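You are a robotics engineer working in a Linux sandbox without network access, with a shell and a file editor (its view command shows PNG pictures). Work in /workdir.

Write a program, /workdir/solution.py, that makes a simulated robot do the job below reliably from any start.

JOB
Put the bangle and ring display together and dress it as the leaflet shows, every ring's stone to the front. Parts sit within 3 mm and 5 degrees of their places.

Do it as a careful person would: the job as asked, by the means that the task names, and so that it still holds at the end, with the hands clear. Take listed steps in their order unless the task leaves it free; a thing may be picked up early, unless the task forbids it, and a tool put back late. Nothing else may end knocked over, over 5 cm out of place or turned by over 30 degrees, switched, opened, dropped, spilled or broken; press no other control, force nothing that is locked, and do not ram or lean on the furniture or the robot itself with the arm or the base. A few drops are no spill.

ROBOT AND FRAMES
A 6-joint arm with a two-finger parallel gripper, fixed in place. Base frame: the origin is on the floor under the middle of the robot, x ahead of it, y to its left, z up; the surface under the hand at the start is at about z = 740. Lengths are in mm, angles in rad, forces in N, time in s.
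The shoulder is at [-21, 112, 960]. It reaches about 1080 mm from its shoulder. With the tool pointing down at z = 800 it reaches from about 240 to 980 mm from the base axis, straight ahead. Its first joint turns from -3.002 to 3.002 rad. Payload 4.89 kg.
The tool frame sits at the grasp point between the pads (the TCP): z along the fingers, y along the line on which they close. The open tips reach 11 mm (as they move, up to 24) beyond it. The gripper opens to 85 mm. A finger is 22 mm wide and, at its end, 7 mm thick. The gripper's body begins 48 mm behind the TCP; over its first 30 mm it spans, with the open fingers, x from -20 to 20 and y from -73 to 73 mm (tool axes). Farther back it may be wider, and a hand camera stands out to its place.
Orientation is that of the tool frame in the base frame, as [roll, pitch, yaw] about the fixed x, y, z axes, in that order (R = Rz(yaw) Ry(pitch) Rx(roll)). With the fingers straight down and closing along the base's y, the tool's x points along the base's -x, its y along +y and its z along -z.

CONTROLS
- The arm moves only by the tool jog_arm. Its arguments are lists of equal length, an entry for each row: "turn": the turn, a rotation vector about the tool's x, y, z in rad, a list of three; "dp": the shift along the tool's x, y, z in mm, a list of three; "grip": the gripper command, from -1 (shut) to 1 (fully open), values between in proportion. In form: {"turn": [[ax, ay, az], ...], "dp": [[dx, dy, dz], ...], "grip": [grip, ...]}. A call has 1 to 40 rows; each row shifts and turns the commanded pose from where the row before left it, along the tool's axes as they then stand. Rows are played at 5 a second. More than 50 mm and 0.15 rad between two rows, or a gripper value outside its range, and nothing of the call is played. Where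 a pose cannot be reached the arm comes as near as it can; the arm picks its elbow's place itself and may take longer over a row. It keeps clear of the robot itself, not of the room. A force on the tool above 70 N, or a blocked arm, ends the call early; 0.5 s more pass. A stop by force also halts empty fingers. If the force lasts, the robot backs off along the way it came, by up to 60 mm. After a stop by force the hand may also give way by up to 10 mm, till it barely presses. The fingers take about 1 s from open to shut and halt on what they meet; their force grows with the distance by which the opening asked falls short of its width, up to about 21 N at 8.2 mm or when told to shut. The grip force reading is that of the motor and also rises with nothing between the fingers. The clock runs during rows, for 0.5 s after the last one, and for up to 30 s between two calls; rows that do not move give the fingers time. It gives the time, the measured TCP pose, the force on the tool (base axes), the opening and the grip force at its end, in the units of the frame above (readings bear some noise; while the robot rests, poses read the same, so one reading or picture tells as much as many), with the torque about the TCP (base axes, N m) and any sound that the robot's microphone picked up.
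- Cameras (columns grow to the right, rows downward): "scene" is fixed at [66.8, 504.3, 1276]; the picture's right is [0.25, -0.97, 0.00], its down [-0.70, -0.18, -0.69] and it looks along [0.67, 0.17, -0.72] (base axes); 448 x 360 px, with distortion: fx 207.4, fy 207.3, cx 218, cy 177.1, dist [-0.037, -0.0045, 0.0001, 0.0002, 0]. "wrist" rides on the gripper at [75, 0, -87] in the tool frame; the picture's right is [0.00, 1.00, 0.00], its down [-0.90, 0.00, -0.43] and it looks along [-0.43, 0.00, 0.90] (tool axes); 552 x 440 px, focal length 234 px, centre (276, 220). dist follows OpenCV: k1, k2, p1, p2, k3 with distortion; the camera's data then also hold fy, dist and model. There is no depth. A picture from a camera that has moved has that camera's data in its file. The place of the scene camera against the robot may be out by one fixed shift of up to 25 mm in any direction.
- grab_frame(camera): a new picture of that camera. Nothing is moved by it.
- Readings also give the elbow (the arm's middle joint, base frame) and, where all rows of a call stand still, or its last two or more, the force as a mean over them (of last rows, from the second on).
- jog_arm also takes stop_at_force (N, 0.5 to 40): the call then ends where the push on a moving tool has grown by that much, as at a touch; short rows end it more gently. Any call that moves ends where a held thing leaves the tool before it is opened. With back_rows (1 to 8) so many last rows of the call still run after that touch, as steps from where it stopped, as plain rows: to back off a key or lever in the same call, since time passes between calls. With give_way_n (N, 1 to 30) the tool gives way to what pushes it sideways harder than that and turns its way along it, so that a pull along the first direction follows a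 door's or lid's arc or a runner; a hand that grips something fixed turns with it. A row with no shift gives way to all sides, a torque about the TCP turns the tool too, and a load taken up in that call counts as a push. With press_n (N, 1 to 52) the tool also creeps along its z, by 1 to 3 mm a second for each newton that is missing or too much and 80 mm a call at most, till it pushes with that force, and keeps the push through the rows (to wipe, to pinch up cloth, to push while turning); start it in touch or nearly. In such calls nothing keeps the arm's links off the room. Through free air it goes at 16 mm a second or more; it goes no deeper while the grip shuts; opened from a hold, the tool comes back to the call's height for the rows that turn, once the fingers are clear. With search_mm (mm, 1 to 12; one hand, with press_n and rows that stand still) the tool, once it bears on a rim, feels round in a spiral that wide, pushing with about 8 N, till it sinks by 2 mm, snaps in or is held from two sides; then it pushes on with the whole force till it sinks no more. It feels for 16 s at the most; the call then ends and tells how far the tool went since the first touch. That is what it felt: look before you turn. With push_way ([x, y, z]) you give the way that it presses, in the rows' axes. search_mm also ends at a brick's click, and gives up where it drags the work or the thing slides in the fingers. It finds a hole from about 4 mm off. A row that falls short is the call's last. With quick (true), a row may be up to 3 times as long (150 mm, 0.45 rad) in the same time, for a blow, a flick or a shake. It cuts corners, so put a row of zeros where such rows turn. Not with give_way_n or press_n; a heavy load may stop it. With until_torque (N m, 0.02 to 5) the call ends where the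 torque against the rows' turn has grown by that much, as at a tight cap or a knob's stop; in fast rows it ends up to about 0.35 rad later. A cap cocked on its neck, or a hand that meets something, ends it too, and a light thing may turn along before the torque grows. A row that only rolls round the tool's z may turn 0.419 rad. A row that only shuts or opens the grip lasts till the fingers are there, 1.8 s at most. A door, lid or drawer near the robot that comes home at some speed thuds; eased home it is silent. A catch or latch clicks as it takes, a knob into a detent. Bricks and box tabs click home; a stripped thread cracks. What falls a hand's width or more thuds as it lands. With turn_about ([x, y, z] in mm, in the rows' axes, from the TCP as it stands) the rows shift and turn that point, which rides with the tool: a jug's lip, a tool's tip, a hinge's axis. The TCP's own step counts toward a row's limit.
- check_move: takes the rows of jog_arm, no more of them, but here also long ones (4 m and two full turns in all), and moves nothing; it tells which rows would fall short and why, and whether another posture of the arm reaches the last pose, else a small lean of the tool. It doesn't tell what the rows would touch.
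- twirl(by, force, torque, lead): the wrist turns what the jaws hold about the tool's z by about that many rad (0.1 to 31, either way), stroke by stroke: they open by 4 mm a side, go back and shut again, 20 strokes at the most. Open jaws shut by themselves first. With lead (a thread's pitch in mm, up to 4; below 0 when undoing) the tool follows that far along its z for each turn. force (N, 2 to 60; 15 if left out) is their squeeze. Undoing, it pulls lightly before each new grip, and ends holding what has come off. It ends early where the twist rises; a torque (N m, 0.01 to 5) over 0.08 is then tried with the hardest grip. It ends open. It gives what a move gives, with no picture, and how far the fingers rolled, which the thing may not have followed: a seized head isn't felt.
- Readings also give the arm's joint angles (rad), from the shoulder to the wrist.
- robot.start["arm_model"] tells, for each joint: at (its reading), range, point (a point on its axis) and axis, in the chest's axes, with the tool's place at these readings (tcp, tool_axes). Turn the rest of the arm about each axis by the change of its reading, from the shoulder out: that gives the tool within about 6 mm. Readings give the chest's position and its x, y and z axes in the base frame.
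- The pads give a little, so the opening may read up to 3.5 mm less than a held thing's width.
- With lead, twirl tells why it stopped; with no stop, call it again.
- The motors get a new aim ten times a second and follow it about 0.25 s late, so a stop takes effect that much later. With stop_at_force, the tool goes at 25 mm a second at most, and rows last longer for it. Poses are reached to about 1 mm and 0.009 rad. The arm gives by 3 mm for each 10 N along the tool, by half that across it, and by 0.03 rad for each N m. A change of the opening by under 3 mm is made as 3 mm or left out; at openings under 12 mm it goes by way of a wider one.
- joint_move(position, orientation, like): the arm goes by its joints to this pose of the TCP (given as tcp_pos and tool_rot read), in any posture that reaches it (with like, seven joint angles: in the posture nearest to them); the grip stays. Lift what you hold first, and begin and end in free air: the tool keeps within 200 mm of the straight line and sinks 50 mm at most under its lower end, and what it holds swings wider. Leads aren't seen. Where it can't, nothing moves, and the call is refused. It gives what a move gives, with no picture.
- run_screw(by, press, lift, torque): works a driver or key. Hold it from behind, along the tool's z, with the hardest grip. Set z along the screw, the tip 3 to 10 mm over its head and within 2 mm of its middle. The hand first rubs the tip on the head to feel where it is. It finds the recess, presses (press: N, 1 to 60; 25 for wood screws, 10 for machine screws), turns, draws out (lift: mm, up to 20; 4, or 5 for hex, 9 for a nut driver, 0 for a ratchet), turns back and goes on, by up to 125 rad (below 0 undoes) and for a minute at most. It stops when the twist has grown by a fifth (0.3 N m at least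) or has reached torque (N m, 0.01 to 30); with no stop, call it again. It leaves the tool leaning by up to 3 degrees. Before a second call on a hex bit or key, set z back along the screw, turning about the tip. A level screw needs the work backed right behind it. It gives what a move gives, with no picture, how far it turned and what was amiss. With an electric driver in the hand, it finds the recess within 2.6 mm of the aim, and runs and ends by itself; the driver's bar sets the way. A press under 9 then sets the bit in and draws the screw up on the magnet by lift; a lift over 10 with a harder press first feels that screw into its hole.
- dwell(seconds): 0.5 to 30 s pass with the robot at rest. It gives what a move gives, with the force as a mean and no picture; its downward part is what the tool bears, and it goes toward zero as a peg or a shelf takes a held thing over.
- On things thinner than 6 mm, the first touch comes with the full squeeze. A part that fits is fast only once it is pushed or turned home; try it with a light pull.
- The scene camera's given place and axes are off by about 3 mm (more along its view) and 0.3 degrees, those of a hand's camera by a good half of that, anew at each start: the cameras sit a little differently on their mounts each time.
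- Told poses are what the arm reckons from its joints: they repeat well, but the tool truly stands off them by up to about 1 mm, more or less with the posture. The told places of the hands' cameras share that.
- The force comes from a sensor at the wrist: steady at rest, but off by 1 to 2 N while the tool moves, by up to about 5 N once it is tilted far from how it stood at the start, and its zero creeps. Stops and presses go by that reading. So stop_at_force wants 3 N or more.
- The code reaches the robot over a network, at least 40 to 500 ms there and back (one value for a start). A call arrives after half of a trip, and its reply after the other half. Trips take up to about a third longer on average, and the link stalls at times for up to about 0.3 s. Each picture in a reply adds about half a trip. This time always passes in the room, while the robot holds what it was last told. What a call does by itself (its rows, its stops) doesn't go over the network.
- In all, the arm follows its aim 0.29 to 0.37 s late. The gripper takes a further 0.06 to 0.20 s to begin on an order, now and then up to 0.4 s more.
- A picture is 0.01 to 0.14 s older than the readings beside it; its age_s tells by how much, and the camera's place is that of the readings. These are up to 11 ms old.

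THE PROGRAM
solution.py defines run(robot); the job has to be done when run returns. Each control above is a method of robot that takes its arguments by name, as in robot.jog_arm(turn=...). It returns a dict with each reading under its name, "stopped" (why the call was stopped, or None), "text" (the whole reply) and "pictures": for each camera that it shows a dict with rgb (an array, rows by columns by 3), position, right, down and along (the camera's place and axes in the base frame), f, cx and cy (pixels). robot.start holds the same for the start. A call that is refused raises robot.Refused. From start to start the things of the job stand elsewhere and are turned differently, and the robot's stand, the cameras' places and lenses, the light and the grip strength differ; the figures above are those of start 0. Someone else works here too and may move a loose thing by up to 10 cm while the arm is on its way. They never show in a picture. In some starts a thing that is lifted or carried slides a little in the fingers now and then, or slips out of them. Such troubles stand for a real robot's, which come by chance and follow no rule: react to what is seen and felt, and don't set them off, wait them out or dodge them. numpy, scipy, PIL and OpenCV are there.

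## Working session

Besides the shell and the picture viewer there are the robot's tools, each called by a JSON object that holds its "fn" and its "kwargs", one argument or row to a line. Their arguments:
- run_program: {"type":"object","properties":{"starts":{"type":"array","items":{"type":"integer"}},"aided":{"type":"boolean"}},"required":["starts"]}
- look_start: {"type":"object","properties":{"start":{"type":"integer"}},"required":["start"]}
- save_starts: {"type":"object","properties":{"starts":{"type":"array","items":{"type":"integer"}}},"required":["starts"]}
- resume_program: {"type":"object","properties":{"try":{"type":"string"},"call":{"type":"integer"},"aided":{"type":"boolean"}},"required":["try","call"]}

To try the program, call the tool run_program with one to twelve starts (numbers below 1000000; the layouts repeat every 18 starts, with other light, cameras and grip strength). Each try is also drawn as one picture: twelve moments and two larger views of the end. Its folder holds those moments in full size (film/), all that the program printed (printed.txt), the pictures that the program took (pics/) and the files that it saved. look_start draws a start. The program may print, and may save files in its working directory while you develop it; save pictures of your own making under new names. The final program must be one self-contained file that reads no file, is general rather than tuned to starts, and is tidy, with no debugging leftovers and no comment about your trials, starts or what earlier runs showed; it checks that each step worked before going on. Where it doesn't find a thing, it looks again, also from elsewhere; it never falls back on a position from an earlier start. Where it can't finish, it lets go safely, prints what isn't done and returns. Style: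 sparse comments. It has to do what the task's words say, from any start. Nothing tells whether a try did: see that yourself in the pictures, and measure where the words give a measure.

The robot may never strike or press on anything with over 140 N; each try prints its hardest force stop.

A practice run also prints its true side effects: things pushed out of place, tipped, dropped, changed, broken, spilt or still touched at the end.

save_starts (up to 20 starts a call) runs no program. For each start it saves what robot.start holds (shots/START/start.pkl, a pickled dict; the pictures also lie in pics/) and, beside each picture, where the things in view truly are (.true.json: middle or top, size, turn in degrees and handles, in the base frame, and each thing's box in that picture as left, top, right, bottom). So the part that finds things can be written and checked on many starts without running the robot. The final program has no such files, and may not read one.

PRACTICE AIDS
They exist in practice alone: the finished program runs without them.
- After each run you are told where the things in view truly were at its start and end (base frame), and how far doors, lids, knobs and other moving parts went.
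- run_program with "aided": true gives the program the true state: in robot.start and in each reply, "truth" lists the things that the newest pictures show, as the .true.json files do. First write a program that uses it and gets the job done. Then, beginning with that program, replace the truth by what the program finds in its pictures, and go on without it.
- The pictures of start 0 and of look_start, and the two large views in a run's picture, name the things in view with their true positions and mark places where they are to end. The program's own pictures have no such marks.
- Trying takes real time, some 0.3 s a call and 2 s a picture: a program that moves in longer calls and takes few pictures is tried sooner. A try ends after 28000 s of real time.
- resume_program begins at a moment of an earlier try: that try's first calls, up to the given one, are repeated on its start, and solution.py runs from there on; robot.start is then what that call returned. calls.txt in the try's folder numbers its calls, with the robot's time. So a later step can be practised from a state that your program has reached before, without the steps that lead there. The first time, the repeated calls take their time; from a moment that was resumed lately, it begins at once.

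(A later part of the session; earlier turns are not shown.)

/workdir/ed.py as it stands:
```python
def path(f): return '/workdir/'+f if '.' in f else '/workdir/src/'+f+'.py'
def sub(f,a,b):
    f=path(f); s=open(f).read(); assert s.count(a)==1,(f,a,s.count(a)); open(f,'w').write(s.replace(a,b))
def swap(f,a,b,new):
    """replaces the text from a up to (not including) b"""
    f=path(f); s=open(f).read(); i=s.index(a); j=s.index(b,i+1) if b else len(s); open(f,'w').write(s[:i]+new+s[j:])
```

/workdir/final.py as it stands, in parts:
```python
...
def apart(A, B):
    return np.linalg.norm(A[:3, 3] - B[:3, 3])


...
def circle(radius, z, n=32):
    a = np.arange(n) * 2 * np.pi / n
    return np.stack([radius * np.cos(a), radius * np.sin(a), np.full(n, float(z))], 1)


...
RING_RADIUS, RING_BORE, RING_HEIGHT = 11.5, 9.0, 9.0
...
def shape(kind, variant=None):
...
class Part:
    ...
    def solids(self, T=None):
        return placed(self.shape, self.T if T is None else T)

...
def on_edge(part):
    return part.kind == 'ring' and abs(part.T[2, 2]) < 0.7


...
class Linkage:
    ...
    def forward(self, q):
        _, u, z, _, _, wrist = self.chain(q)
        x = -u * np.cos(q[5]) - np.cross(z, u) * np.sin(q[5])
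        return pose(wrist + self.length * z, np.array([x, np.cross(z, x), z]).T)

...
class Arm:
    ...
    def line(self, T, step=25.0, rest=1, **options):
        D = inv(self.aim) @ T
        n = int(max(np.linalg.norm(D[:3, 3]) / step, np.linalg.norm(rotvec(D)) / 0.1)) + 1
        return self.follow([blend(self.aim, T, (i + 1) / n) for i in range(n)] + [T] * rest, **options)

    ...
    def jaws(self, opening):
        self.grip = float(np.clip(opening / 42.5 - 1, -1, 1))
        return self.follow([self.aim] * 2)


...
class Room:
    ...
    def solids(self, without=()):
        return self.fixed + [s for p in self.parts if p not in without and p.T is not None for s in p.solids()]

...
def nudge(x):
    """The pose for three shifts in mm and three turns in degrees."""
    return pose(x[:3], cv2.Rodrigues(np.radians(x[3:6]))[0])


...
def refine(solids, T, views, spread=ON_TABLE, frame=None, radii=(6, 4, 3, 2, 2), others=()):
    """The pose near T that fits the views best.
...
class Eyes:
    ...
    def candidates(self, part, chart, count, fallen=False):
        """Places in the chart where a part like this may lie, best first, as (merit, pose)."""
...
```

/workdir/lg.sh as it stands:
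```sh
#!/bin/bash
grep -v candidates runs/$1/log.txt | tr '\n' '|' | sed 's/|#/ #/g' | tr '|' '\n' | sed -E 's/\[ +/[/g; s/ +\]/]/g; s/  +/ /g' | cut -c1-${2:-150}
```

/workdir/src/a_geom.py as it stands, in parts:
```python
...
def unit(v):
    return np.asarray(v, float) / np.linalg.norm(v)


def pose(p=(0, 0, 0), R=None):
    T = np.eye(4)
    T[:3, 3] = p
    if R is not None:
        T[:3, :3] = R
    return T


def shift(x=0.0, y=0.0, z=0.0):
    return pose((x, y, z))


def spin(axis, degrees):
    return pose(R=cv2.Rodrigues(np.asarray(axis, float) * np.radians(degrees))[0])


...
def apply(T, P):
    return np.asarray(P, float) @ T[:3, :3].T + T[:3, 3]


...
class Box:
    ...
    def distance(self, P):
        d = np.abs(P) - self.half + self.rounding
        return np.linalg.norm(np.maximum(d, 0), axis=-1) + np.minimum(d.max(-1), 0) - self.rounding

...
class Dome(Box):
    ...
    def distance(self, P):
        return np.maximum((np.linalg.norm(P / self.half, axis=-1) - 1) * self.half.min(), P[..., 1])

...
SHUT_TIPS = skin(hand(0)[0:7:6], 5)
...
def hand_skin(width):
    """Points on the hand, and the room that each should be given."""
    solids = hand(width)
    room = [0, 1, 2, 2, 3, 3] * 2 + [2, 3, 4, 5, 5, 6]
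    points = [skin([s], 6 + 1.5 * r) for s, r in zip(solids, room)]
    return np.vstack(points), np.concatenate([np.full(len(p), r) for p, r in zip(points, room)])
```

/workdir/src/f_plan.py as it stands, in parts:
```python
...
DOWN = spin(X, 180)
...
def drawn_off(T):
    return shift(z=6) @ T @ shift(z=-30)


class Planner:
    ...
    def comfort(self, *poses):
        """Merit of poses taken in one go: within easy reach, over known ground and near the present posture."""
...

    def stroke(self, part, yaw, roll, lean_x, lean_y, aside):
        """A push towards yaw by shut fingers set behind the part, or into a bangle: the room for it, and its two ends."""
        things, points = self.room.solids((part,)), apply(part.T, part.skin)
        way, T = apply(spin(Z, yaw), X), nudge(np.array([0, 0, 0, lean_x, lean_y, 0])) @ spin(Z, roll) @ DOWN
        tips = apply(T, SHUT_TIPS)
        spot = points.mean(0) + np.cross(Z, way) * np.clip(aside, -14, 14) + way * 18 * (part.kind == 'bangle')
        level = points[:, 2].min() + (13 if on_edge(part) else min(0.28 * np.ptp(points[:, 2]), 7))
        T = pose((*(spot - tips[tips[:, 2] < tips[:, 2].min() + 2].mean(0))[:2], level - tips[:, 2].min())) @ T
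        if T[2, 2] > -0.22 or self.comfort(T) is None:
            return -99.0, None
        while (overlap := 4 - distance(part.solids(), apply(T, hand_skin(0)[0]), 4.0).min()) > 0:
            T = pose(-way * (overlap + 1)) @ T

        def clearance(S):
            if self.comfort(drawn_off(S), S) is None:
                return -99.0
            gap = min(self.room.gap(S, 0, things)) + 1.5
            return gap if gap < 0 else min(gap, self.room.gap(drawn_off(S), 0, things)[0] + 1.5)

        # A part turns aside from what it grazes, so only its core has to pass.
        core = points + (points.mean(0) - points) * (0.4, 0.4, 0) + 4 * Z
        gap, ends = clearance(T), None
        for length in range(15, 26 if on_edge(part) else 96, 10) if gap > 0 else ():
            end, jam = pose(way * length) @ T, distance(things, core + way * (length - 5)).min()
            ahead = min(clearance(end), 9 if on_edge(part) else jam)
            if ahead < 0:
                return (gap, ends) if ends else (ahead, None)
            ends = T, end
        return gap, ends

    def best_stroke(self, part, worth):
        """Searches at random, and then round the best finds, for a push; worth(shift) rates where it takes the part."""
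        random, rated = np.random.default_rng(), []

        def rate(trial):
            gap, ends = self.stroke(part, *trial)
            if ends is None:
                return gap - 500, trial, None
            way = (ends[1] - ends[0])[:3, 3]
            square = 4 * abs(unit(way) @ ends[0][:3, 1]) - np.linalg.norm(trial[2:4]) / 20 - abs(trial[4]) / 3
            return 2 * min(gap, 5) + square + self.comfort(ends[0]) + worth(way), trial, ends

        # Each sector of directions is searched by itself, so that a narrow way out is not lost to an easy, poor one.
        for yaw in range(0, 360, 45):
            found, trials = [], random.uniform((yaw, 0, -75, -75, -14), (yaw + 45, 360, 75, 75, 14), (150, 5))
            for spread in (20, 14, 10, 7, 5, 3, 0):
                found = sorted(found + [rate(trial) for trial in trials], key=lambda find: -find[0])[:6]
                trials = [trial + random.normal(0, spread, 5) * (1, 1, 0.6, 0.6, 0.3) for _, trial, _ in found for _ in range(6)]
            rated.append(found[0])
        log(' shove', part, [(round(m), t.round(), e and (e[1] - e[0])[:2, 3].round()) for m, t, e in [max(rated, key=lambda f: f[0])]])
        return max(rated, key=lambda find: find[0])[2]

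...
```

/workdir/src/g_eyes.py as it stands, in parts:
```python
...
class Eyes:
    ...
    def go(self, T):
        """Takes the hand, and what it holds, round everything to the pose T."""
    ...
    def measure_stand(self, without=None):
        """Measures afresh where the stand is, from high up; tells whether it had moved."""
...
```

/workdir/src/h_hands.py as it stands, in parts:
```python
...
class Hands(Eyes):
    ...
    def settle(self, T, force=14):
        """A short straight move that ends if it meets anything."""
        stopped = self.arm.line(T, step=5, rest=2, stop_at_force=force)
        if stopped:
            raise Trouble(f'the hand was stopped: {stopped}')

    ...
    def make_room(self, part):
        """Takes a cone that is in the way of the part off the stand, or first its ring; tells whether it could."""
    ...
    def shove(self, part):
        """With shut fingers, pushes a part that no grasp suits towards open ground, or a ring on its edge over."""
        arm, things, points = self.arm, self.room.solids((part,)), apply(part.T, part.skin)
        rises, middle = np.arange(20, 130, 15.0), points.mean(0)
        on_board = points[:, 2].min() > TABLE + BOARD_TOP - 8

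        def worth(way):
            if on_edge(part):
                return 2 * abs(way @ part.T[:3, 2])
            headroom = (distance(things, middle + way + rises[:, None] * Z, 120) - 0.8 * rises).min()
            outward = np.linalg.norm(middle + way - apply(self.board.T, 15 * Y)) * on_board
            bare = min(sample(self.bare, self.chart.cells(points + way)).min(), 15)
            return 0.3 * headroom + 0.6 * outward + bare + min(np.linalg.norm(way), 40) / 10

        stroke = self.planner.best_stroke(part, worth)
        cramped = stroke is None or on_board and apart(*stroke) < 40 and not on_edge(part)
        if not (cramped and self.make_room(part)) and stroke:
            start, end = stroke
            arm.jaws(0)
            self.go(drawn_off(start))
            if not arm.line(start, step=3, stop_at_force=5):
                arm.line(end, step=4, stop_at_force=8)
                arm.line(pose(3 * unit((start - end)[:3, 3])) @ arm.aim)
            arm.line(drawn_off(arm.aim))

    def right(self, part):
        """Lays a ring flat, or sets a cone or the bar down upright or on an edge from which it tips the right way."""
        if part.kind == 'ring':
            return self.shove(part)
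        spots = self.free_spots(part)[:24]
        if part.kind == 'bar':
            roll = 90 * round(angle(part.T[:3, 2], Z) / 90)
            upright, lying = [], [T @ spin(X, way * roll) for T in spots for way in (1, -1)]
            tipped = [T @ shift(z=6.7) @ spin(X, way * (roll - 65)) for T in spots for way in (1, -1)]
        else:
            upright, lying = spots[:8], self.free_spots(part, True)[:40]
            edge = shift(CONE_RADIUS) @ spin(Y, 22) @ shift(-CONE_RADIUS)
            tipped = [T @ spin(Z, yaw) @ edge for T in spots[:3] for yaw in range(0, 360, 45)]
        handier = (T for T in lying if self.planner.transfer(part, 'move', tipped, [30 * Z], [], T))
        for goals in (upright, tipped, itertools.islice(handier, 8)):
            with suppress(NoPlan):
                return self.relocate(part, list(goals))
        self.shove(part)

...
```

{"fn": "resume_program", "kwargs": {
  "try": "031_start22",
  "call": 561,
  "aided": true
}}

```text
start 22: the program ran to its end; ended at 4557 s after 955 calls; force stops 0; side effects: none; picture: runs/036_start22/film.png
truly, at the start (base frame, mm): display board middle [533.0, -547.0, 761.0], turned -132.0 degrees; square post middle [756.0, -402.0, 754.0], turned -76.0 degrees; bangle bar middle [916.0, -514.0, 763.0], turned 52.0 degrees; jade bangle middle [455.0, -792.0, 747.0], turned -122.0 degrees; gilt bangle middle [299.0, -816.0, 747.0], turned -124.0 degrees; carnelian bangle middle [403.0, -910.0, 747.0], turned -134.0 degrees; lapis bangle middle [364.0, -731.0, 747.0], turned -129.0 degrees; short ring cone middle [634.0, -286.0, 766.0], turned 98.0 degrees; orange enamel ring middle [196.0, -694.0, 744.0], turned -77.0 degrees; medium ring cone middle [425.0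, -344.0, 774.0], turned -59.0 degrees; blue enamel ring middle [313.0, -577.0, 744.0], turned 164.0 degrees; tall ring cone middle [868.0, -245.0, 782.0], turned 64.0 degrees; purple enamel ring middle [582.0, -702.0, 744.0], turned 63.0 degrees; medium ring cone middle [738.0, -280.0, 774.0], turned -4.0 degrees; green enamel ring middle [290.0, -644.0, 744.0], turned -177.0 degrees; short ring cone middle [448.0, -418.0, 766.0], turned -99.0 degrees
truly, at the end (base frame, mm): display board middle [528.0, -545.0, 761.0], turned -130.0 degrees; square post middle [567.0, -577.0, 830.0], turned -130.0 degrees; bangle bar middle [567.0, -577.0, 913.0], turned 50.0 degrees; jade bangle middle [628.0, -503.0, 902.0], turned -40.0 degrees; gilt bangle middle [601.0, -536.0, 902.0], turned 140.0 degrees; carnelian bangle middle [532.0, -618.0, 902.0], turned 140.0 degrees; lapis bangle middle [503.0, -652.0, 903.0], turned 140.0 degrees; short ring cone middle [419.0, -599.0, 796.0], turned -48.0 degrees; orange enamel ring middle [601.0, -404.0, 751.0], turned 140.0 degrees; medium ring cone middle [528.0, -471.0, 804.0], turned 154.0 degrees; blue enamel ring middle [525.0, -469.0, 810.0], turned -128.0 degrees; tall ring cone middle [492.0, -514.0, 812.0], turned 70.0 degrees; purple enamel ring middle [489.0, -512.0, 817.0], turned -133.0 degrees; medium ring cone middle [456.0, -557.0, 804.0], turned 0.0 degrees; green enamel ring middle [453.0, -554.0, 810.0], turned -131.0 degrees; short ring cone middle [564.0, -428.0, 796.0], turned -33.0 degrees
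blue ring: no grasp suits the blue ring
blue ring: no grasp suits the blue ring
blue ring: no grasp suits the blue ring
blue ring: no grasp suits the blue ring
purple ring: no grasp suits the purple ring
purple ring: no grasp suits the purple ring
purple ring: no grasp suits the purple ring
purple ring: no grasp suits the purple ring
green ring: no grasp suits the green ring
green ring: no grasp suits the green ring
green ring: no grasp suits the green ring
green ring: no grasp suits the green ring
green ring: no grasp suits the green ring
orange ring: no grasp suits the orange ring
orange ring: no grasp suits the orange ring
orange ring: the orange ring was not found
```

```bash
cd /workdir && ./lg.sh 036_start22 140 | grep -E "^pick|shove|TROUBLE|REPLY|FIND|CASE|examine|FINAL|Error" | cut -c1-140 | head -150
```

```text
pick blue ring 16.7 tilt 22 22 #564
CASE blue -30 -8 (([-28., -7., 34.]), 0)
FIND blue ring [545.51 -513.79 824.72] #579 #581 #584
TROUBLE blue ring no grasp suits the blue ring
FIND blue ring [542.15 -512.43 774.5] #586 #588 #591
TROUBLE blue ring no grasp suits the blue ring
 shove blue ring [(25, ([239., 139., -43., 30., 5.]), ([-8., -13.]))]
pick purple ring 23.2 tilt 0 0 #595
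FIND blue ring [542.3 -512.36 774.5] #611 #613 #615
TROUBLE blue ring no grasp suits the blue ring
 shove blue ring [(17, ([270., 129., -38., 40., 7.]), ([0., -15.]))]
pick tall cone 14.5 tilt 58 58 #618
FIND blue ring [541.52 -512.56 774.5] #634 #636 #638
pick blue ring 4.9 tilt 22 22 #642
pick blue ring 6.9 tilt 22 22 #646
pick blue ring 7.8 tilt 22 22 #650
TROUBLE blue ring no grasp suits the blue ring
 shove blue ring [(103, ([141., 80., -21., -34., 2.]), ([-74., 60.]))]
FIND blue ring [542.07 -513.39 774.5] #659 #661 #663
pick blue ring 9.3 tilt 10 10 #666
pick blue ring 21.3 tilt 10 10 #684
pick tall cone 13.3 tilt 58 58 #704
pick purple ring 23.2 tilt 0 0 #728
CASE ok 567
pick purple ring 23.5 tilt 0 0 #748
CASE purple 10 -5 (([11., -3., 34.]), 0)
FIND purple ring [521.24 -545.93 809.41] #762 #764 #766
TROUBLE purple ring no grasp suits the purple ring
FIND purple ring [523.11 -547.31 774.5] #768 #770 #772
TROUBLE purple ring no grasp suits the purple ring
 shove purple ring [(-500, ([147., 137., -26., -21., -0.]), None)]
pick green ring 17.7 tilt 10 10 #776
FIND purple ring [523.18 -547.53 774.5] #792 #794 #796
TROUBLE purple ring no grasp suits the purple ring
 shove purple ring [(-500, ([238., 64., -26., -2., 4.]), None)]
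pick medium cone 21.2 tilt 20 20 #799
FIND purple ring [523.04 -547.61 774.5] #815 #817 #819
TROUBLE purple ring no grasp suits the purple ring
 shove purple ring [(97, ([171., 256., 3., -46., 1.]), ([-94., 15.]))]
FIND purple ring [522.44 -548.66 774.5] #828 #830 #832
pick purple ring 21.4 tilt 0 0 #835
pick medium cone 20.8 tilt 20 20 #855
pick green ring 17.6 tilt 10 10 #878
CASE ok 459
pick green ring 17.1 tilt 10 10 #898
CASE green 60 5 (([47., 13., 34.]), 0)
FIND green ring [495.27 -589.46 819.93] #913 #915 #917
TROUBLE green ring no grasp suits the green ring
FIND green ring [504.14 -584.59 774.5] #919 #922 #925
TROUBLE green ring no grasp suits the green ring
 shove green ring [(33, ([122., 176., 47., -39., 16.]), ([-19., 30.]))]
pick purple ring 23.6 tilt 0 0 #929
FIND green ring [504.4 -584.42 774.5] #945 #948 #951
TROUBLE green ring no grasp suits the green ring
 shove green ring [(35, ([130., 140., 24., -51., 7.]), ([-16., 19.]))]
pick tall cone 14.1 tilt 58 58 #954
FIND green ring [504.18 -584.57 774.5] #970 #973 #975
TROUBLE green ring no grasp suits the green ring
 shove green ring [(52, ([254., 7., -40., -18., -5.]), ([-13., -43.]))]
FIND green ring [505.16 -583.43 774.5] #984 #987 #990
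pick green ring 4.1 tilt 48 48 #993
TROUBLE green ring no grasp suits the green ring
 shove green ring [(114, ([190., 176., 40., -47., 3.]), ([-94., -16.]))]
FIND green ring [501.61 -618.22 774.5] #1002 #1005 #1008
pick green ring 7.0 tilt 10 10 #1011
pick green ring 19.9 tilt 10 10 #1029
pick tall cone 13.4 tilt 58 58 #1049
pick purple ring 23.6 tilt 0 0 #1072
CASE ok 686
pick orange ring 21.8 tilt 10 10 #1094
CASE orange -80 -15 (([-80., -15., 34.]), 0)
FIND orange ring [573.53 -471.21 794.49] #1108 #1110 #1113
TROUBLE orange ring no grasp suits the orange ring
FIND orange ring [576.14 -470.79 774.5] #1115 #1117 #1120
TROUBLE orange ring no grasp suits the orange ring
 shove orange ring [(112, ([41., 102., -50., 30., -12.]), ([72., 62.]))]
FIND orange ring [575.97 -471.1 774.5] #1128 #1130 #1132
 examine orange ring 0.74 0.52 [614.26 -404.74 753.45] [-0.32 0.95 -0.02] []
 shove orange ring [(45, ([184., 146., 8., 25., 3.]), ([-25., -2.]))]
FIND orange ring [614.26 -404.74 753.45] #1153 #1155 #1158
 examine orange ring 0.8 0.72 [604.35 -404.32 748.93] [0.13 0.99 -0.01] []
 shove orange ring [(33, ([267., 130., -16., -4., 9.]), ([-1., -15.]))]
FIND orange ring [604.94 -405.23 751.5] #1173 #1175 #1177
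 examine orange ring 0.52 0.66 [596.3 -397.46 761.56] [-0.9 0.41 0.13] ['board']
 shove orange ring [(40, ([11., 130., 13., 31., 17.]), ([25., 5.]))]
FIND orange ring [607.2 -405.22 751.5] #1192 #1194 #1196
 examine orange ring 0.47 0.64 [603.92 -403.43 769.2] [-0.17 0.98 0.06] []
 shove orange ring [(42, ([3., 67., 13., -23., 15.]), ([25., 1.]))]
FIND orange ring [606.95 -404.59 751.5] #1215 #1217 #1219
 examine orange ring 0.48 0.6 [602.54 -402.15 767.46] [0.06 1. 0.07] []
 shove orange ring [(38, ([197., 80., 4., -6., -3.]), ([-14., -4.]))]
FIND orange ring [606.73 -404.78 751.5] #1238 #1240 #1242
 examine orange ring 0.74 0.52 [605.36 -402.56 753.26] [0.3 0.95 0.01] []
 shove orange ring [(39, ([204., 70., 2., -6., -0.]), ([-14., -6.]))]
FIND orange ring [605.36 -402.56 753.26] #1262 #1264
 examine orange ring 0.85 0.52 [604.57 -402.95 748.32] [-0.48 0.88 0.01] []
 shove orange ring [(37, ([261., 202., -24., -13., 1.]), ([-2., -15.]))]
FIND orange ring [604.57 -402.95 748.32] #1280 #1282 #1284
 examine orange ring 0.86 0.52 [602.58 -405.39 745.92] [0.27 0.96 -0.02] ['board'] #1293 #1295 #1297
TROUBLE orange ring the orange ring was not found
FIND orange ring [604.57 -402.95 748.32] #1346 #1348 #1350
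 examine orange ring 0.77 0.42 [602.22 -405.59 744.11] [-0.14 0.99 -0.05] ['board']
 shove orange ring [(63, ([233., 147., -3., -2., -0.]), ([-15., -20.]))]
FIND orange ring [607.5 -407.84 781.5] #1365 #1367 #1369
 examine orange ring 0.71 0.42 [600.98 -404.66 751.96] [0.83 0.56 -0.01] ['board']
 shove orange ring [(63, ([231., 154., 0., 3., -0.]), ([-16., -19.]))]
FIND orange ring [606.09 -406.79 781.5] #1384 #1386 #1388
 examine orange ring 0.73 0.43 [602.3 -405.47 744.76] [-0.08 1. -0.05] ['board']
 shove orange ring [(63, ([229., 121., -1., -0., 0.]), ([-17., -19.]))]
FIND orange ring [606.28 -407.1 781.5] #1403 #1405 #1407
 examine orange ring 0.69 0.42 [601.11 -404.85 749.17] [0.42 0.91 -0.01] ['board']
 shove orange ring [(63, ([238., 154., -3., -1., 0.]), ([-13., -21.]))]
FIND orange ring [607.17 -406.96 781.5] #1422 #1424 #1426
 examine orange ring 0.7 0.49 [601.28 -404.75 749.99] [0.43 0.9 -0.02] ['board']
 shove orange ring [(63, ([232., 164., -0., -10., 1.]), ([-16., -20.]))]
FIND orange ring [605.66 -406.58 781.5] #1441 #1443 #1445
 examine orange ring 0.71 0.44 [602.25 -405.57 744.21] [-0.23 0.97 -0.04] ['board']
 shove orange ring [(63, ([231., 135., -6., 1., 0.]), ([-16., -20.]))]
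FIND orange ring [606.91 -407.33 781.5] #1460 #1462 #1464
 examine orange ring 0.69 0.45 [600.99 -404.87 750.65] [-0.56 0.83 -0.] ['board']
 shove orange ring [(63, ([233., 136., -9., 8., -0.]), ([-15., -20.]))]
FIND orange ring [606.46 -406.81 781.5] #1479 #1481 #1483
 examine orange ring 0.7 0.47 [601.29 -404.83 748.73] [0.45 0.89 -0.05] ['board']
 shove orange ring [(63, ([237., 153., -1., -2., 1.]), ([-14., -21.]))]
FIND orange ring [606.29 -406.9 781.5] #1498 #1500 #1502
 examine orange ring 0.68 0.43 [601.2 -404.8 749.05] [0.71 0.7 -0.02] ['board']
 shove orange ring [(63, ([233., 153., -3., 0., -1.]), ([-15., -20.]))]
CASE FAILED the orange ring could not be put in its place
FINAL board [-5.1 0.23] pop(-0.6 0.4 0.0 y0 t0) bab(-0.6 0.4 0.0 y0 t0) gib(0.2 0.1 -0.5 y0 t90) reb(-0.6 -0.0 -0.5 y0 t90) grb(0.5 -0.4 -0.
```

```bash
cd /workdir && cat > /tmp/p.py <<'EOF'
from ed import *
swap('f_plan','    def stroke(','    def best_stroke(','''    def fingering(self, part, way, T, aside):
        """Puts the shut fingers, turned as in T, behind the part, into a bangle, or on top of a ring that is on its edge."""
        points, tips = apply(part.T, part.skin), apply(T, SHUT_TIPS)
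        spot = points.mean(0) + np.cross(Z, way) * aside + way * 18 * (part.kind == 'bangle')
        spot[2] = points[:, 2].min() + min(0.28 * np.ptp(points[:, 2]), 7)
        if on_edge(part):
            spot = part.T[:3, 3] + RING_RADIUS * Z
        T = pose(spot - (*tips[tips[:, 2] < tips[:, 2].min() + 2].mean(0)[:2], tips[:, 2].min())) @ T
        while not on_edge(part) and (gap := distance(part.solids(), apply(T, hand_skin(0)[0]), 4.0).min()) < 4:
            T = pose(way * (gap - 5)) @ T
        return T

    def stroke(self, part, yaw, roll, lean_x, lean_y, aside):
        """A push of the part towards yaw: the room for it, and the tool poses at its two ends."""
        things, points = self.room.solids((part,)), apply(part.T, part.skin)
        way, T = apply(spin(Z, yaw), X), nudge(np.array([0, 0, 0, lean_x, lean_y, 0])) @ spin(Z, roll) @ DOWN
        if T[2, 2] > -0.22 or abs(aside) > 14:
            return -99.0, None
        T = self.fingering(part, way, T, aside)

        def clearance(S):
            if self.comfort(drawn_off(S), S) is None:
                return -99.0
            gap = min(self.room.gap(S, 0, things)) + 1.5
            return gap if gap < 0 else min(gap, self.room.gap(drawn_off(S), 0, things)[0] + 1.5)

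        def borne(length):
            return distance(things, points.mean(0, keepdims=True) + way * length - 10 * Z)[0] < 0

        # A part turns aside from what it grazes, so only its core has to pass; a ring is kept from falling off the board.
        core = points + (points.mean(0) - points) * (0.4, 0.4, 0) + 4 * Z
        gap, ends = clearance(T), None
        for length in range(15, 26 if on_edge(part) else 96, 10) if gap > 0 else ():
            end = pose(way * length) @ T
            ahead = min(clearance(end), distance(things, core + way * (length - 5)).min())
            if ahead < 0 or part.kind == 'ring' and borne(0) and not borne(length + 5):
                return (gap, ends) if ends else (min(ahead, 0), None)
            ends = T, end
        return gap, ends

''')
swap('h_hands','        if not (cramped and self.make_room(part)) and stroke:','    def right(self','''        if cramped and self.make_room(part) or stroke is None:
            return
        start, end = stroke
        arm.jaws(0)
        self.go(drawn_off(start))
        if on_edge(part):
            self.settle(shift(z=6) @ start)
            arm.line(shift(z=-5) @ start, step=1.5, stop_at_force=4)
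            arm.line(shift(z=-1.2) @ arm.aim)
            arm.line(pose((end - start)[:3, 3]) @ arm.aim, step=5, stop_at_force=15)
            jammed = False
        else:
            jammed = arm.line(start, step=3, stop_at_force=5) or arm.line(end, step=2.5, stop_at_force=6)
            arm.line(pose(3 * unit((start - end)[:3, 3])) @ arm.aim)
        arm.line(drawn_off(arm.aim))
        if jammed:
            self.measure_stand()

''')
sub('h_hands','pushes a part that no grasp suits towards open ground, or a ring on its edge over.','pushes a part that no grasp suits towards open ground, or draws a ring on its edge over.')
EOF
PYTHONPATH=. python /tmp/p.py && grep -n "count" src/e_find.py | head; grep -n -B3 -A6 "def skin(self, step)" src/a_geom.py | sed -n 1,60p; cat build.sh; ./build.sh
```

```text
50:    def spots(self, solids, rest, yaws, count):
79:        for _ in range(count):
115:def nearest_views(views, point, count=4):
118:    return sorted(seeing, key=lambda v: np.linalg.norm(v.camera[:3, 3] - point))[:count]
127:        count, labels = cv2.connectedComponents(cv2.morphologyEx(white, cv2.MORPH_CLOSE, np.ones((3, 3))))
129:                 for i in np.argsort(np.bincount(labels.ravel())[1:])[-4:] + 1]
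152:    points, total, count = apply(frame, np.stack([reach, along, 0 * reach], -1)), 0, 15
157:        total, count = total + ((level[:, 4:] - level[:, :-4]).clip(-0.3, 0.3) * seen).sum(0), count + seen.sum(0)
158:    return reach[0, 2:-2], total / count
91-        d = np.abs(P) - self.half + self.rounding
92-        return np.linalg.norm(np.maximum(d, 0), axis=-1) + np.minimum(d.max(-1), 0) - self.rounding
93-
94:    def skin(self, step):
95-        axes = [np.linspace(-h, h, int(np.ceil(2 * h / step)) + 1) for h in self.half]
96-        P = np.stack(np.meshgrid(*axes), -1).reshape(-1, 3)
97-        return P[self.distance(P) > -1e-6]
98-
99-
100-class Dome(Box):
--
108-    def distance(self, P):
109-        return np.maximum((np.linalg.norm(P / self.half, axis=-1) - 1) * self.half.min(), P[..., 1])
110-
111:    def skin(self, step):
112-        return self.corners[::7]
113-
114-
115-class Round:
116-    """A cylinder, cone, barrel or tube along z, with radius low at its foot and high at its top, which may be rounded."""
117-
--
140-        outside = np.hypot(np.maximum(side, 0), np.maximum(end, 0))
141-        return outside + np.minimum(np.maximum(side, end), 0)
142-
143:    def skin(self, step):
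144-        levels = np.linspace(-self.h, self.h, int(np.ceil(2 * self.h / step)) + 1)
145-        hoops = [(self.radius(z), z) for z in levels]
146-        for z in (-self.h, self.h):
147-            hoops += [(r, z) for r in np.arange(self.bore, self.radius(z), step)]
148-        return np.vstack([circle(r, z, int(2 * np.pi * r / step) + 3) for r, z in hoops])
149-
#!/bin/bash
# final file: src without the log lines
cat src/*.py | grep -v -E '^\s*log\(' > final.py && python - <<'P'
import ast,re,collections
s=open('final.py').read(); t=ast.parse(s)
names=collections.Counter(re.findall(r'[A-Za-z_]\w*',s))
defs=[n.name for n in ast.walk(t) if isinstance(n,(ast.FunctionDef,ast.ClassDef))]+[x.id for n in t.body if isinstance(n,ast.Assign) for a in n.targets for x in ast.walk(a) if isinstance(x,ast.Name)]
print('unused:',[d for d in defs if names[d]<2 and not d.startswith('__')])
for f in ast.walk(t):
    if isinstance(f,ast.FunctionDef):
        st={n.id for n in ast.walk(f) if isinstance(n,ast.Name) and isinstance(n.ctx,ast.Store)}|{a.arg for a in f.args.args}
        ld={n.id for n in ast.walk(f) if isinstance(n,ast.Name) and isinstance(n.ctx,ast.Load)}
        if st-ld-{'_','self'}: print(f.name,st-ld-{'_','self'})
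print(len(s.split('\n')),'lines; longest',max(map(len,s.split('\n'))),'; over 130:',sum(len(l)>130 for l in s.split('\n')),'; log' ,len(re.findall(r'(?<![.\w])log\(',s)))
P
unused: []
find_leaflet {'count'}
skin {'step'}
2450 lines; longest 131 ; over 130: 1 ; log 0
```

```bash
cd /workdir && sed -i '127s/count, labels = cv2.connectedComponents(\(.*\))$/labels = cv2.connectedComponents(\1)[1]/' src/e_find.py && sed -n 127p src/e_find.py && awk 'length>128{print FILENAME": "FNR": "length": "$0}' src/*.py | grep -v "log(" | cut -c1-220; ls runs/036_start22
```

```text
        labels = cv2.connectedComponents(cv2.morphologyEx(white, cv2.MORPH_CLOSE, np.ones((3, 3))))[1]
src/c_arm.py: 269: 129:             n = int((apart(self.links.forward(a), self.links.forward(b)) + 130 * turn[3:].sum() + 150 * turn[:3].sum()) / 22) + 2
src/c_arm.py: 305: 129:                 return [q for q, before in zip(path[:-1], [None] + path) if q is not before and q is not self.goal] + [self.goal]
src/f_plan.py: 222: 129:                 trials = [trial + random.normal(0, spread, 5) * (1, 1, 0.6, 0.6, 0.3) for _, trial, _ in found for _ in range(6)]
src/g_eyes.py: 243: 130:                 bands = [refine(part.shape[:1], pose(p) @ band, views, (30, 30, 0, 0, 0, 0)) for p in (0 * Z, *circle(3.5, 0, 5))]
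src/g_eyes.py: 397: 131:                 places[part] = [place for place in self.candidates(part, chart, 8 if part.kind == 'cone' else 5) if place[0] > 0.4]
calls.txt
film
film.png
log.txt
pics
printed.txt
shots.pkl
solution.py
```

```bash
cd /workdir && cat > /tmp/p.py <<'EOF'
from ed import *
sub('c_arm','''            n = int((apart(self.links.forward(a), self.links.forward(b)) + 130 * turn[3:].sum() + 150 * turn[:3].sum()) / 22) + 2
''','''            length = apart(self.links.forward(a), self.links.forward(b)) + 130 * turn[3:].sum() + 150 * turn[:3].sum()
            n = int(length / 22) + 2
''')
sub('c_arm','''                return [q for q, before in zip(path[:-1], [None] + path) if q is not before and q is not self.goal] + [self.goal]
''','''                corners = [q for q, before in zip(path[:-1], [None] + path) if q is not before and q is not self.goal]
                return corners + [self.goal]
''')
sub('f_plan','''                trials = [trial + random.normal(0, spread, 5) * (1, 1, 0.6, 0.6, 0.3) for _, trial, _ in found for _ in range(6)]
''','''                trials = [trial + random.normal(0, spread, 5) * (1, 1, 0.6, 0.6, 0.3) for _, trial, _ in found * 6]
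''')
sub('g_eyes','''                bands = [refine(part.shape[:1], pose(p) @ band, views, (30, 30, 0, 0, 0, 0)) for p in (0 * Z, *circle(3.5, 0, 5))]
''','''                bands = [refine(part.shape[:1], pose(p) @ band, views, (30, 30, 0, 0, 0, 0))
                         for p in (0 * Z, *circle(3.5, 0, 5))]
''')
sub('g_eyes','''                places[part] = [place for place in self.candidates(part, chart, 8 if part.kind == 'cone' else 5) if place[0] > 0.4]
''','''                found = self.candidates(part, chart, 8 if part.kind == 'cone' else 5)
                places[part] = [place for place in found if place[0] > 0.4]
''')
EOF
PYTHONPATH=. python /tmp/p.py && ./build.sh && cp final.py solution.py && python -m py_compile solution.py && head -30 solution.py
```

```text
unused: []
skin {'step'}
2454 lines; longest 127 ; over 130: 0 ; log 0
"""Builds the bangle and ring display and dresses it as its leaflet shows."""
import copy
import itertools
import re
from contextlib import contextmanager, suppress
from functools import lru_cache

import cv2
import numpy as np
from scipy.spatial.transform import Rotation

TABLE = 740.0
X, Y, Z = np.eye(3)


class Trouble(Exception):
    """A step did not work out."""


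# ---------------------------------------------------------------- geometry

def unit(v):
    return np.asarray(v, float) / np.linalg.norm(v)


def pose(p=(0, 0, 0), R=None):
    T = np.eye(4)
    T[:3, 3] = p
    if R is not None:
        T[:3, :3] = R
```

{"fn": "run_program", "kwargs": {
  "starts": [36,37,38,39,41,42],
  "aided": false
}}

```text
start 36: the program ran to its end; ended at 1242 s after 625 calls; force stops 0; side effects: none; picture: runs/037_start36/film.png
truly, at the start (base frame, mm): display board middle [330.0, 456.0, 761.0], turned -138.0 degrees; square post middle [317.0, 760.0, 754.0], turned 48.0 degrees; bangle bar middle [393.0, 778.0, 763.0], turned -46.0 degrees; jade bangle middle [552.0, 451.0, 747.0], turned -50.0 degrees; gilt bangle middle [711.0, 245.0, 747.0], turned -64.0 degrees; carnelian bangle middle [773.0, 343.0, 747.0], turned -38.0 degrees; lapis bangle middle [677.0, 413.0, 747.0], turned -65.0 degrees; short ring cone middle [227.0, 537.0, 766.0], turned -99.0 degrees; orange enamel ring middle [535.0, 131.0, 744.0], turned -37.0 degrees; medium ring cone middle [258.0, 602.0, 774.0], turned -91.0 degrees; blue enamel ring middle [520.0, 317.0, 744.0], turned -106.0 degrees; tall ring cone middle [234.0, 752.0, 782.0], turned -119.0 degrees; purple enamel ring middle [623.0, 526.0, 744.0], turned 27.0 degrees; medium ring cone middle [520.0, 773.0, 774.0], turned 103.0 degrees; green enamel ring middle [586.0, 356.0, 744.0], turned -25.0 degrees; short ring cone middle [565.0, 613.0, 766.0], turned -18.0 degrees
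truly, at the end (base frame, mm): display board middle [328.0, 450.0, 761.0], turned -137.0 degrees; square post middle [362.0, 413.0, 830.0], turned -48.0 degrees; bangle bar middle [362.0, 413.0, 913.0], turned 42.0 degrees; jade bangle middle [434.0, 478.0, 903.0], turned -48.0 degrees; gilt bangle middle [402.0, 449.0, 903.0], turned -47.0 degrees; carnelian bangle middle [322.0, 376.0, 903.0], turned 132.0 degrees; lapis bangle middle [290.0, 347.0, 903.0], turned 133.0 degrees; short ring cone middle [378.0, 561.0, 796.0], turned 129.0 degrees; orange enamel ring middle [376.0, 563.0, 804.0], turned -137.0 degrees; medium ring cone middle [337.0, 523.0, 804.0], turned 72.0 degrees; blue enamel ring middle [334.0, 525.0, 810.0], turned -138.0 degrees; tall ring cone middle [295.0, 485.0, 812.0], turned 44.0 degrees; purple enamel ring middle [292.0, 488.0, 817.0], turned -137.0 degrees; medium ring cone middle [254.0, 447.0, 804.0], turned -35.0 degrees; green enamel ring middle [252.0, 449.0, 810.0], turned 43.0 degrees; short ring cone middle [213.0, 409.0, 796.0], turned -157.0 degrees
bar: the arm was stopped: stopped in row 9: the held thing left the tool; the commanded pose is now the measured one
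bar: the arm was stopped: stopped in row 6: the held thing left the tool; the commanded pose is now the measured one
purple ring: the arm was stopped: stopped in row 5: the held thing left the tool; the commanded pose is now the measured one
green ring: the arm was stopped: stopped in row 11: the held thing left the tool; the commanded pose is now the measured one
The display is built and dressed.

start 37: the program ran to its end; ended at 1684 s after 819 calls; force stops 0; side effects: none; picture: runs/037_start37/film.png
truly, at the start (base frame, mm): display board middle [377.0, 512.0, 761.0], turned -45.0 degrees; square post middle [294.0, 810.0, 754.0], turned 29.0 degrees; bangle bar middle [484.0, 788.0, 763.0], turned 136.0 degrees; jade bangle middle [622.0, 489.0, 747.0], turned -50.0 degrees; gilt bangle middle [663.0, 298.0, 747.0], turned -22.0 degrees; carnelian bangle middle [733.0, 408.0, 747.0], turned -48.0 degrees; lapis bangle middle [556.0, 379.0, 747.0], turned -37.0 degrees; short ring cone middle [163.0, 591.0, 766.0], turned -69.0 degrees; orange enamel ring middle [448.0, 172.0, 744.0], turned 128.0 degrees; medium ring cone middle [437.0, 721.0, 774.0], turned 37.0 degrees; blue enamel ring middle [344.0, 288.0, 744.0], turned 36.0 degrees; tall ring cone middle [186.0, 782.0, 782.0], turned -114.0 degrees; purple enamel ring middle [546.0, 611.0, 744.0], turned -78.0 degrees; medium ring cone middle [210.0, 658.0, 774.0], turned -41.0 degrees; green enamel ring middle [512.0, 270.0, 744.0], turned -41.0 degrees; short ring cone middle [235.0, 428.0, 766.0], turned 49.0 degrees
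truly, at the end (base frame, mm): display board middle [377.0, 512.0, 761.0], turned -45.0 degrees; square post middle [412.0, 548.0, 830.0], turned 135.0 degrees; bangle bar middle [412.0, 548.0, 913.0], turned 135.0 degrees; jade bangle middle [342.0, 617.0, 903.0], turned -134.0 degrees; gilt bangle middle [374.0, 585.0, 903.0], turned 46.0 degrees; carnelian bangle middle [451.0, 510.0, 903.0], turned -135.0 degrees; lapis bangle middle [482.0, 479.0, 903.0], turned 45.0 degrees; short ring cone middle [423.0, 400.0, 796.0], turned 156.0 degrees; orange enamel ring middle [262.0, 555.0, 804.0], turned -46.0 degrees; medium ring cone middle [304.0, 518.0, 804.0], turned 7.0 degrees; blue enamel ring middle [301.0, 515.0, 810.0], turned -45.0 degrees; tall ring cone middle [343.0, 478.0, 812.0], turned 158.0 degrees; purple enamel ring middle [340.0, 476.0, 817.0], turned -45.0 degrees; medium ring cone middle [383.0, 439.0, 804.0], turned -164.0 degrees; green enamel ring middle [381.0, 436.0, 810.0], turned -45.0 degrees; short ring cone middle [264.0, 558.0, 796.0], turned 79.0 degrees
post: the arm was stopped: stopped in row 16: the held thing left the tool; the commanded pose is now the measured one
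post: no grasp suits the post
post: no grasp suits the post
post: the post does not go in
bar: the arm was stopped: stopped in row 8: the held thing left the tool; the commanded pose is now the measured one
gilt bangle: the arm was stopped: stopped in row 13: the held thing left the tool; the commanded pose is now the measured one
blue bangle: the arm was stopped: stopped in row 6: the held thing left the tool; the commanded pose is now the measured one
medium cone: the medium cone is not where it was
orange ring: the arm was stopped: stopped in row 13: the held thing left the tool; the commanded pose is now the measured one
The display is built and dressed.

start 38: the program ran to its end; ended at 734 s after 277 calls; force stops 2, the hardest at 111 N; side effects: stone bead tipped; catcher prism tipped; catcher prism was pushed out of place; stone bead was pushed out of place; stone bead was pushed out of place; stone bead was pushed out of place; picture: runs/037_start38/film.png
truly, at the start (base frame, mm): display board middle [365.0, 446.0, 761.0], turned -52.0 degrees; square post middle [252.0, 710.0, 754.0], turned 36.0 degrees; bangle bar middle [459.0, 785.0, 763.0], turned 121.0 degrees; jade bangle middle [638.0, 393.0, 747.0], turned -50.0 degrees; gilt bangle middle [661.0, 244.0, 747.0], turned -41.0 degrees; carnelian bangle middle [716.0, 323.0, 747.0], turned -45.0 degrees; lapis bangle middle [555.0, 317.0, 747.0], turned -46.0 degrees; short ring cone middle [409.0, 683.0, 766.0], turned 170.0 degrees; orange enamel ring middle [472.0, 136.0, 744.0], turned 3.0 degrees; medium ring cone middle [202.0, 608.0, 774.0], turned 152.0 degrees; blue enamel ring middle [347.0, 220.0, 744.0], turned 1.0 degrees; tall ring cone middle [258.0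, 853.0, 782.0], turned -127.0 degrees; purple enamel ring middle [537.0, 593.0, 744.0], turned 60.0 degrees; medium ring cone middle [44.0, 730.0, 774.0], turned 54.0 degrees; green enamel ring middle [456.0, 221.0, 744.0], turned -78.0 degrees; short ring cone middle [481.0, 624.0, 766.0], turned -22.0 degrees
truly, at the end (base frame, mm): display board middle [351.0, 424.0, 761.0], turned -42.0 degrees; square post middle [315.0, 589.0, 754.0], turned -124.0 degrees; bangle bar middle [460.0, 786.0, 763.0], turned 121.0 degrees; gilt bangle middle [661.0, 244.0, 747.0], turned -41.0 degrees; carnelian bangle middle [716.0, 323.0, 747.0], turned -45.0 degrees; lapis bangle middle [555.0, 317.0, 747.0], turned -46.0 degrees; short ring cone middle [465.0, 531.0, 766.0], turned -151.0 degrees; medium ring cone middle [202.0, 608.0, 774.0], turned 152.0 degrees; tall ring cone middle [293.0, 855.0, 782.0], turned -118.0 degrees; purple enamel ring middle [540.0, 592.0, 744.0], turned 60.0 degrees; medium ring cone middle [44.0, 730.0, 774.0], turned 54.0 degrees; short ring cone middle [510.0, 595.0, 766.0], turned 39.0 degrees; marble foot middle [438.0, 615.0, 872.0], turned -96.0 degrees
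post: the post is not where it was
post: no grasp suits the post
post: the hand met something on its way to the post
post: the arm was stopped: stopped in row 27: the force on the tool passed its limit at 70 N (the readings are from after the stop); the commanded pose is now the measured one
post: the hand met something on its way to the post
post: the hand met something on its way to the post
post: the hand met something on its way to the post
post: the arm was stopped: stopped in row 26: the force on the tool passed its limit at 111 N (the readings are from after the stop); the commanded pose is now the measured one
post: the hand met something on its way to the post
post: the hand was stopped: stopped in row 5: the force on the tool changed by as much as was asked; the commanded pose now lies on the row's line, as far along as the tool got
post: the hand was stopped: stopped in row 4: the force on the tool changed by as much as was asked; the commanded pose now lies on the row's line, as far along as the tool got
post: the hand was stopped: stopped in row 5: the force on the tool changed by as much as was asked; the commanded pose now lies on the row's line, as far along as the tool got
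post: the hand was stopped: stopped in row 4: the force on the tool changed by as much as was asked; the commanded pose now lies on the row's line, as far along as the tool got
post: the hand was stopped: stopped in row 3: the force on the tool changed by as much as was asked; the commanded pose now lies on the row's line, as far along as the tool got
post: the hand was stopped: stopped in row 5: the force on the tool changed by as much as was asked; the commanded pose now lies on the row's line, as far along as the tool got
post: the hand was stopped: stopped in row 4: the force on the tool changed by as much as was asked; the commanded pose now lies on the row's line, as far along as the tool got
post: the hand was stopped: stopped in row 5: the force on the tool changed by as much as was asked; the commanded pose now lies on the row's line, as far along as the tool got
post: no grasp suits the post
post: no grasp suits the post
Stopping: the post could not be put in its place.
Not done: post, bar, gilt bangle, red bangle, green bangle, blue bangle, short cone, medium cone, tall cone, medium cone, short cone, orange ring, blue ring, purple ring, green ring, pink ring

start 39: the program ran to its end; ended at 1110 s after 529 calls; force stops 0; side effects: none; picture: runs/037_start39/film.png
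truly, at the start (base frame, mm): display board middle [423.0, 440.0, 761.0], turned -45.0 degrees; square post middle [249.0, 699.0, 754.0], turned 30.0 degrees; bangle bar middle [534.0, 633.0, 763.0], turned -84.0 degrees; jade bangle middle [686.0, 375.0, 747.0], turned -54.0 degrees; gilt bangle middle [693.0, 212.0, 747.0], turned -62.0 degrees; carnelian bangle middle [762.0, 295.0, 747.0], turned -43.0 degrees; lapis bangle middle [614.0, 282.0, 747.0], turned -57.0 degrees; short ring cone middle [336.0, 256.0, 766.0], turned 74.0 degrees; orange enamel ring middle [702.0, 103.0, 744.0], turned -4.0 degrees; medium ring cone middle [398.0, 814.0, 774.0], turned 97.0 degrees; blue enamel ring middle [397.0, 205.0, 744.0], turned -99.0 degrees; tall ring cone middle [71.0, 627.0, 782.0], turned 111.0 degrees; purple enamel ring middle [608.0, 507.0, 744.0], turned 138.0 degrees; medium ring cone middle [266.0, 558.0, 774.0], turned -28.0 degrees; green enamel ring middle [509.0, 209.0, 744.0], turned -63.0 degrees; short ring cone middle [191.0, 490.0, 766.0], turned 104.0 degrees
truly, at the end (base frame, mm): display board middle [423.0, 439.0, 761.0], turned -45.0 degrees; square post middle [458.0, 475.0, 830.0], turned 136.0 degrees; bangle bar middle [458.0, 475.0, 913.0], turned -44.0 degrees; jade bangle middle [389.0, 542.0, 903.0], turned 46.0 degrees; gilt bangle middle [418.0, 514.0, 902.0], turned -134.0 degrees; carnelian bangle middle [497.0, 437.0, 902.0], turned -134.0 degrees; lapis bangle middle [528.0, 407.0, 902.0], turned 46.0 degrees; short ring cone middle [309.0, 484.0, 796.0], turned 134.0 degrees; orange enamel ring middle [307.0, 482.0, 804.0], turned -42.0 degrees; medium ring cone middle [429.0, 366.0, 804.0], turned 51.0 degrees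; blue enamel ring middle [347.0, 442.0, 810.0], turned -45.0 degrees; tall ring cone middle [389.0, 405.0, 812.0], turned -9.0 degrees; purple enamel ring middle [387.0, 402.0, 817.0], turned -42.0 degrees; medium ring cone middle [349.0, 444.0, 804.0], turned 168.0 degrees; green enamel ring middle [427.0, 363.0, 810.0], turned -46.0 degrees; short ring cone middle [469.0, 327.0, 796.0], turned -43.0 degrees
green bangle: the arm was stopped: stopped in row 5: the held thing left the tool; the commanded pose is now the measured one
The display is built and dressed.

start 41: the program ran to its end; ended at 995 s after 495 calls; force stops 0; side effects: none; picture: runs/037_start41/film.png
truly, at the start (base frame, mm): display board middle [292.0, 414.0, 761.0], turned 56.0 degrees; square post middle [119.0, 717.0, 754.0], turned 65.0 degrees; bangle bar middle [471.0, 692.0, 763.0], turned 12.0 degrees; jade bangle middle [644.0, 455.0, 747.0], turned -60.0 degrees; gilt bangle middle [608.0, 277.0, 747.0], turned -132.0 degrees; carnelian bangle middle [728.0, 304.0, 747.0], turned -66.0 degrees; lapis bangle middle [562.0, 377.0, 747.0], turned -45.0 degrees; short ring cone middle [72.0, 477.0, 766.0], turned 166.0 degrees; orange enamel ring middle [494.0, 98.0, 744.0], turned -9.0 degrees; medium ring cone middle [115.0, 554.0, 774.0], turned 52.0 degrees; blue enamel ring middle [435.0, 261.0, 744.0], turned -46.0 degrees; tall ring cone middle [53.0, 681.0, 782.0], turned 45.0 degrees; purple enamel ring middle [482.0, 398.0, 744.0], turned 27.0 degrees; medium ring cone middle [246.0, 581.0, 774.0], turned 107.0 degrees; green enamel ring middle [499.0, 336.0, 744.0], turned -156.0 degrees; short ring cone middle [194.0, 527.0, 766.0], turned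 20.0 degrees
truly, at the end (base frame, mm): display board middle [292.0, 414.0, 761.0], turned 56.0 degrees; square post middle [251.0, 442.0, 830.0], turned 146.0 degrees; bangle bar middle [251.0, 442.0, 913.0], turned -124.0 degrees; jade bangle middle [196.0, 362.0, 902.0], turned 146.0 degrees; gilt bangle middle [220.0, 397.0, 902.0], turned -34.0 degrees; carnelian bangle middle [282.0, 487.0, 903.0], turned 146.0 degrees; lapis bangle middle [306.0, 522.0, 903.0], turned 146.0 degrees; short ring cone middle [395.0, 479.0, 796.0], turned 11.0 degrees; orange enamel ring middle [271.0, 293.0, 804.0], turned 56.0 degrees; medium ring cone middle [364.0, 433.0, 804.0], turned -101.0 degrees; blue enamel ring middle [303.0, 339.0, 810.0], turned 56.0 degrees; tall ring cone middle [332.0, 387.0, 812.0], turned -170.0 degrees; purple enamel ring middle [334.0, 385.0, 816.0], turned 57.0 degrees; medium ring cone middle [300.0, 341.0, 804.0], turned 72.0 degrees; green enamel ring middle [366.0, 431.0, 810.0], turned 57.0 degrees; short ring cone middle [268.0, 295.0, 796.0], turned -91.0 degrees
The display is built and dressed.

start 42: the program ran to its end; ended at 1088 s after 522 calls; force stops 0; side effects: none; picture: runs/037_start42/film.png
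truly, at the start (base frame, mm): display board middle [393.0, 534.0, 761.0], turned -44.0 degrees; square post middle [287.0, 827.0, 754.0], turned 51.0 degrees; bangle bar middle [389.0, 911.0, 763.0], turned -53.0 degrees; jade bangle middle [656.0, 455.0, 747.0], turned -42.0 degrees; gilt bangle middle [680.0, 294.0, 747.0], turned -37.0 degrees; carnelian bangle middle [728.0, 392.0, 747.0], turned -45.0 degrees; lapis bangle middle [570.0, 383.0, 747.0], turned -44.0 degrees; short ring cone middle [184.0, 905.0, 766.0], turned 156.0 degrees; orange enamel ring middle [577.0, 197.0, 744.0], turned -28.0 degrees; medium ring cone middle [241.0, 725.0, 774.0], turned -151.0 degrees; blue enamel ring middle [444.0, 287.0, 744.0], turned -114.0 degrees; tall ring cone middle [241.0, 435.0, 782.0], turned 3.0 degrees; purple enamel ring middle [590.0, 557.0, 744.0], turned 3.0 degrees; medium ring cone middle [147.0, 733.0, 774.0], turned -11.0 degrees; green enamel ring middle [345.0, 288.0, 744.0], turned -174.0 degrees; short ring cone middle [181.0, 637.0, 766.0], turned -168.0 degrees
truly, at the end (base frame, mm): display board middle [391.0, 530.0, 761.0], turned -45.0 degrees; square post middle [426.0, 565.0, 830.0], turned 135.0 degrees; bangle bar middle [427.0, 565.0, 913.0], turned -45.0 degrees; jade bangle middle [359.0, 633.0, 903.0], turned 45.0 degrees; gilt bangle middle [389.0, 603.0, 902.0], turned 45.0 degrees; carnelian bangle middle [466.0, 526.0, 903.0], turned -135.0 degrees; lapis bangle middle [496.0, 496.0, 903.0], turned 45.0 degrees; short ring cone middle [436.0, 417.0, 796.0], turned -130.0 degrees; orange enamel ring middle [276.0, 574.0, 804.0], turned -46.0 degrees; medium ring cone middle [396.0, 457.0, 804.0], turned 120.0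 degrees; blue enamel ring middle [316.0, 534.0, 810.0], turned -46.0 degrees; tall ring cone middle [357.0, 496.0, 812.0], turned -163.0 degrees; purple enamel ring middle [355.0, 494.0, 816.0], turned -46.0 degrees; medium ring cone middle [318.0, 536.0, 804.0], turned -115.0 degrees; green enamel ring middle [394.0, 454.0, 810.0], turned -45.0 degrees; short ring cone middle [278.0, 576.0, 796.0], turned -62.0 degrees
post: the post is not where it was
The display is built and dressed.
```

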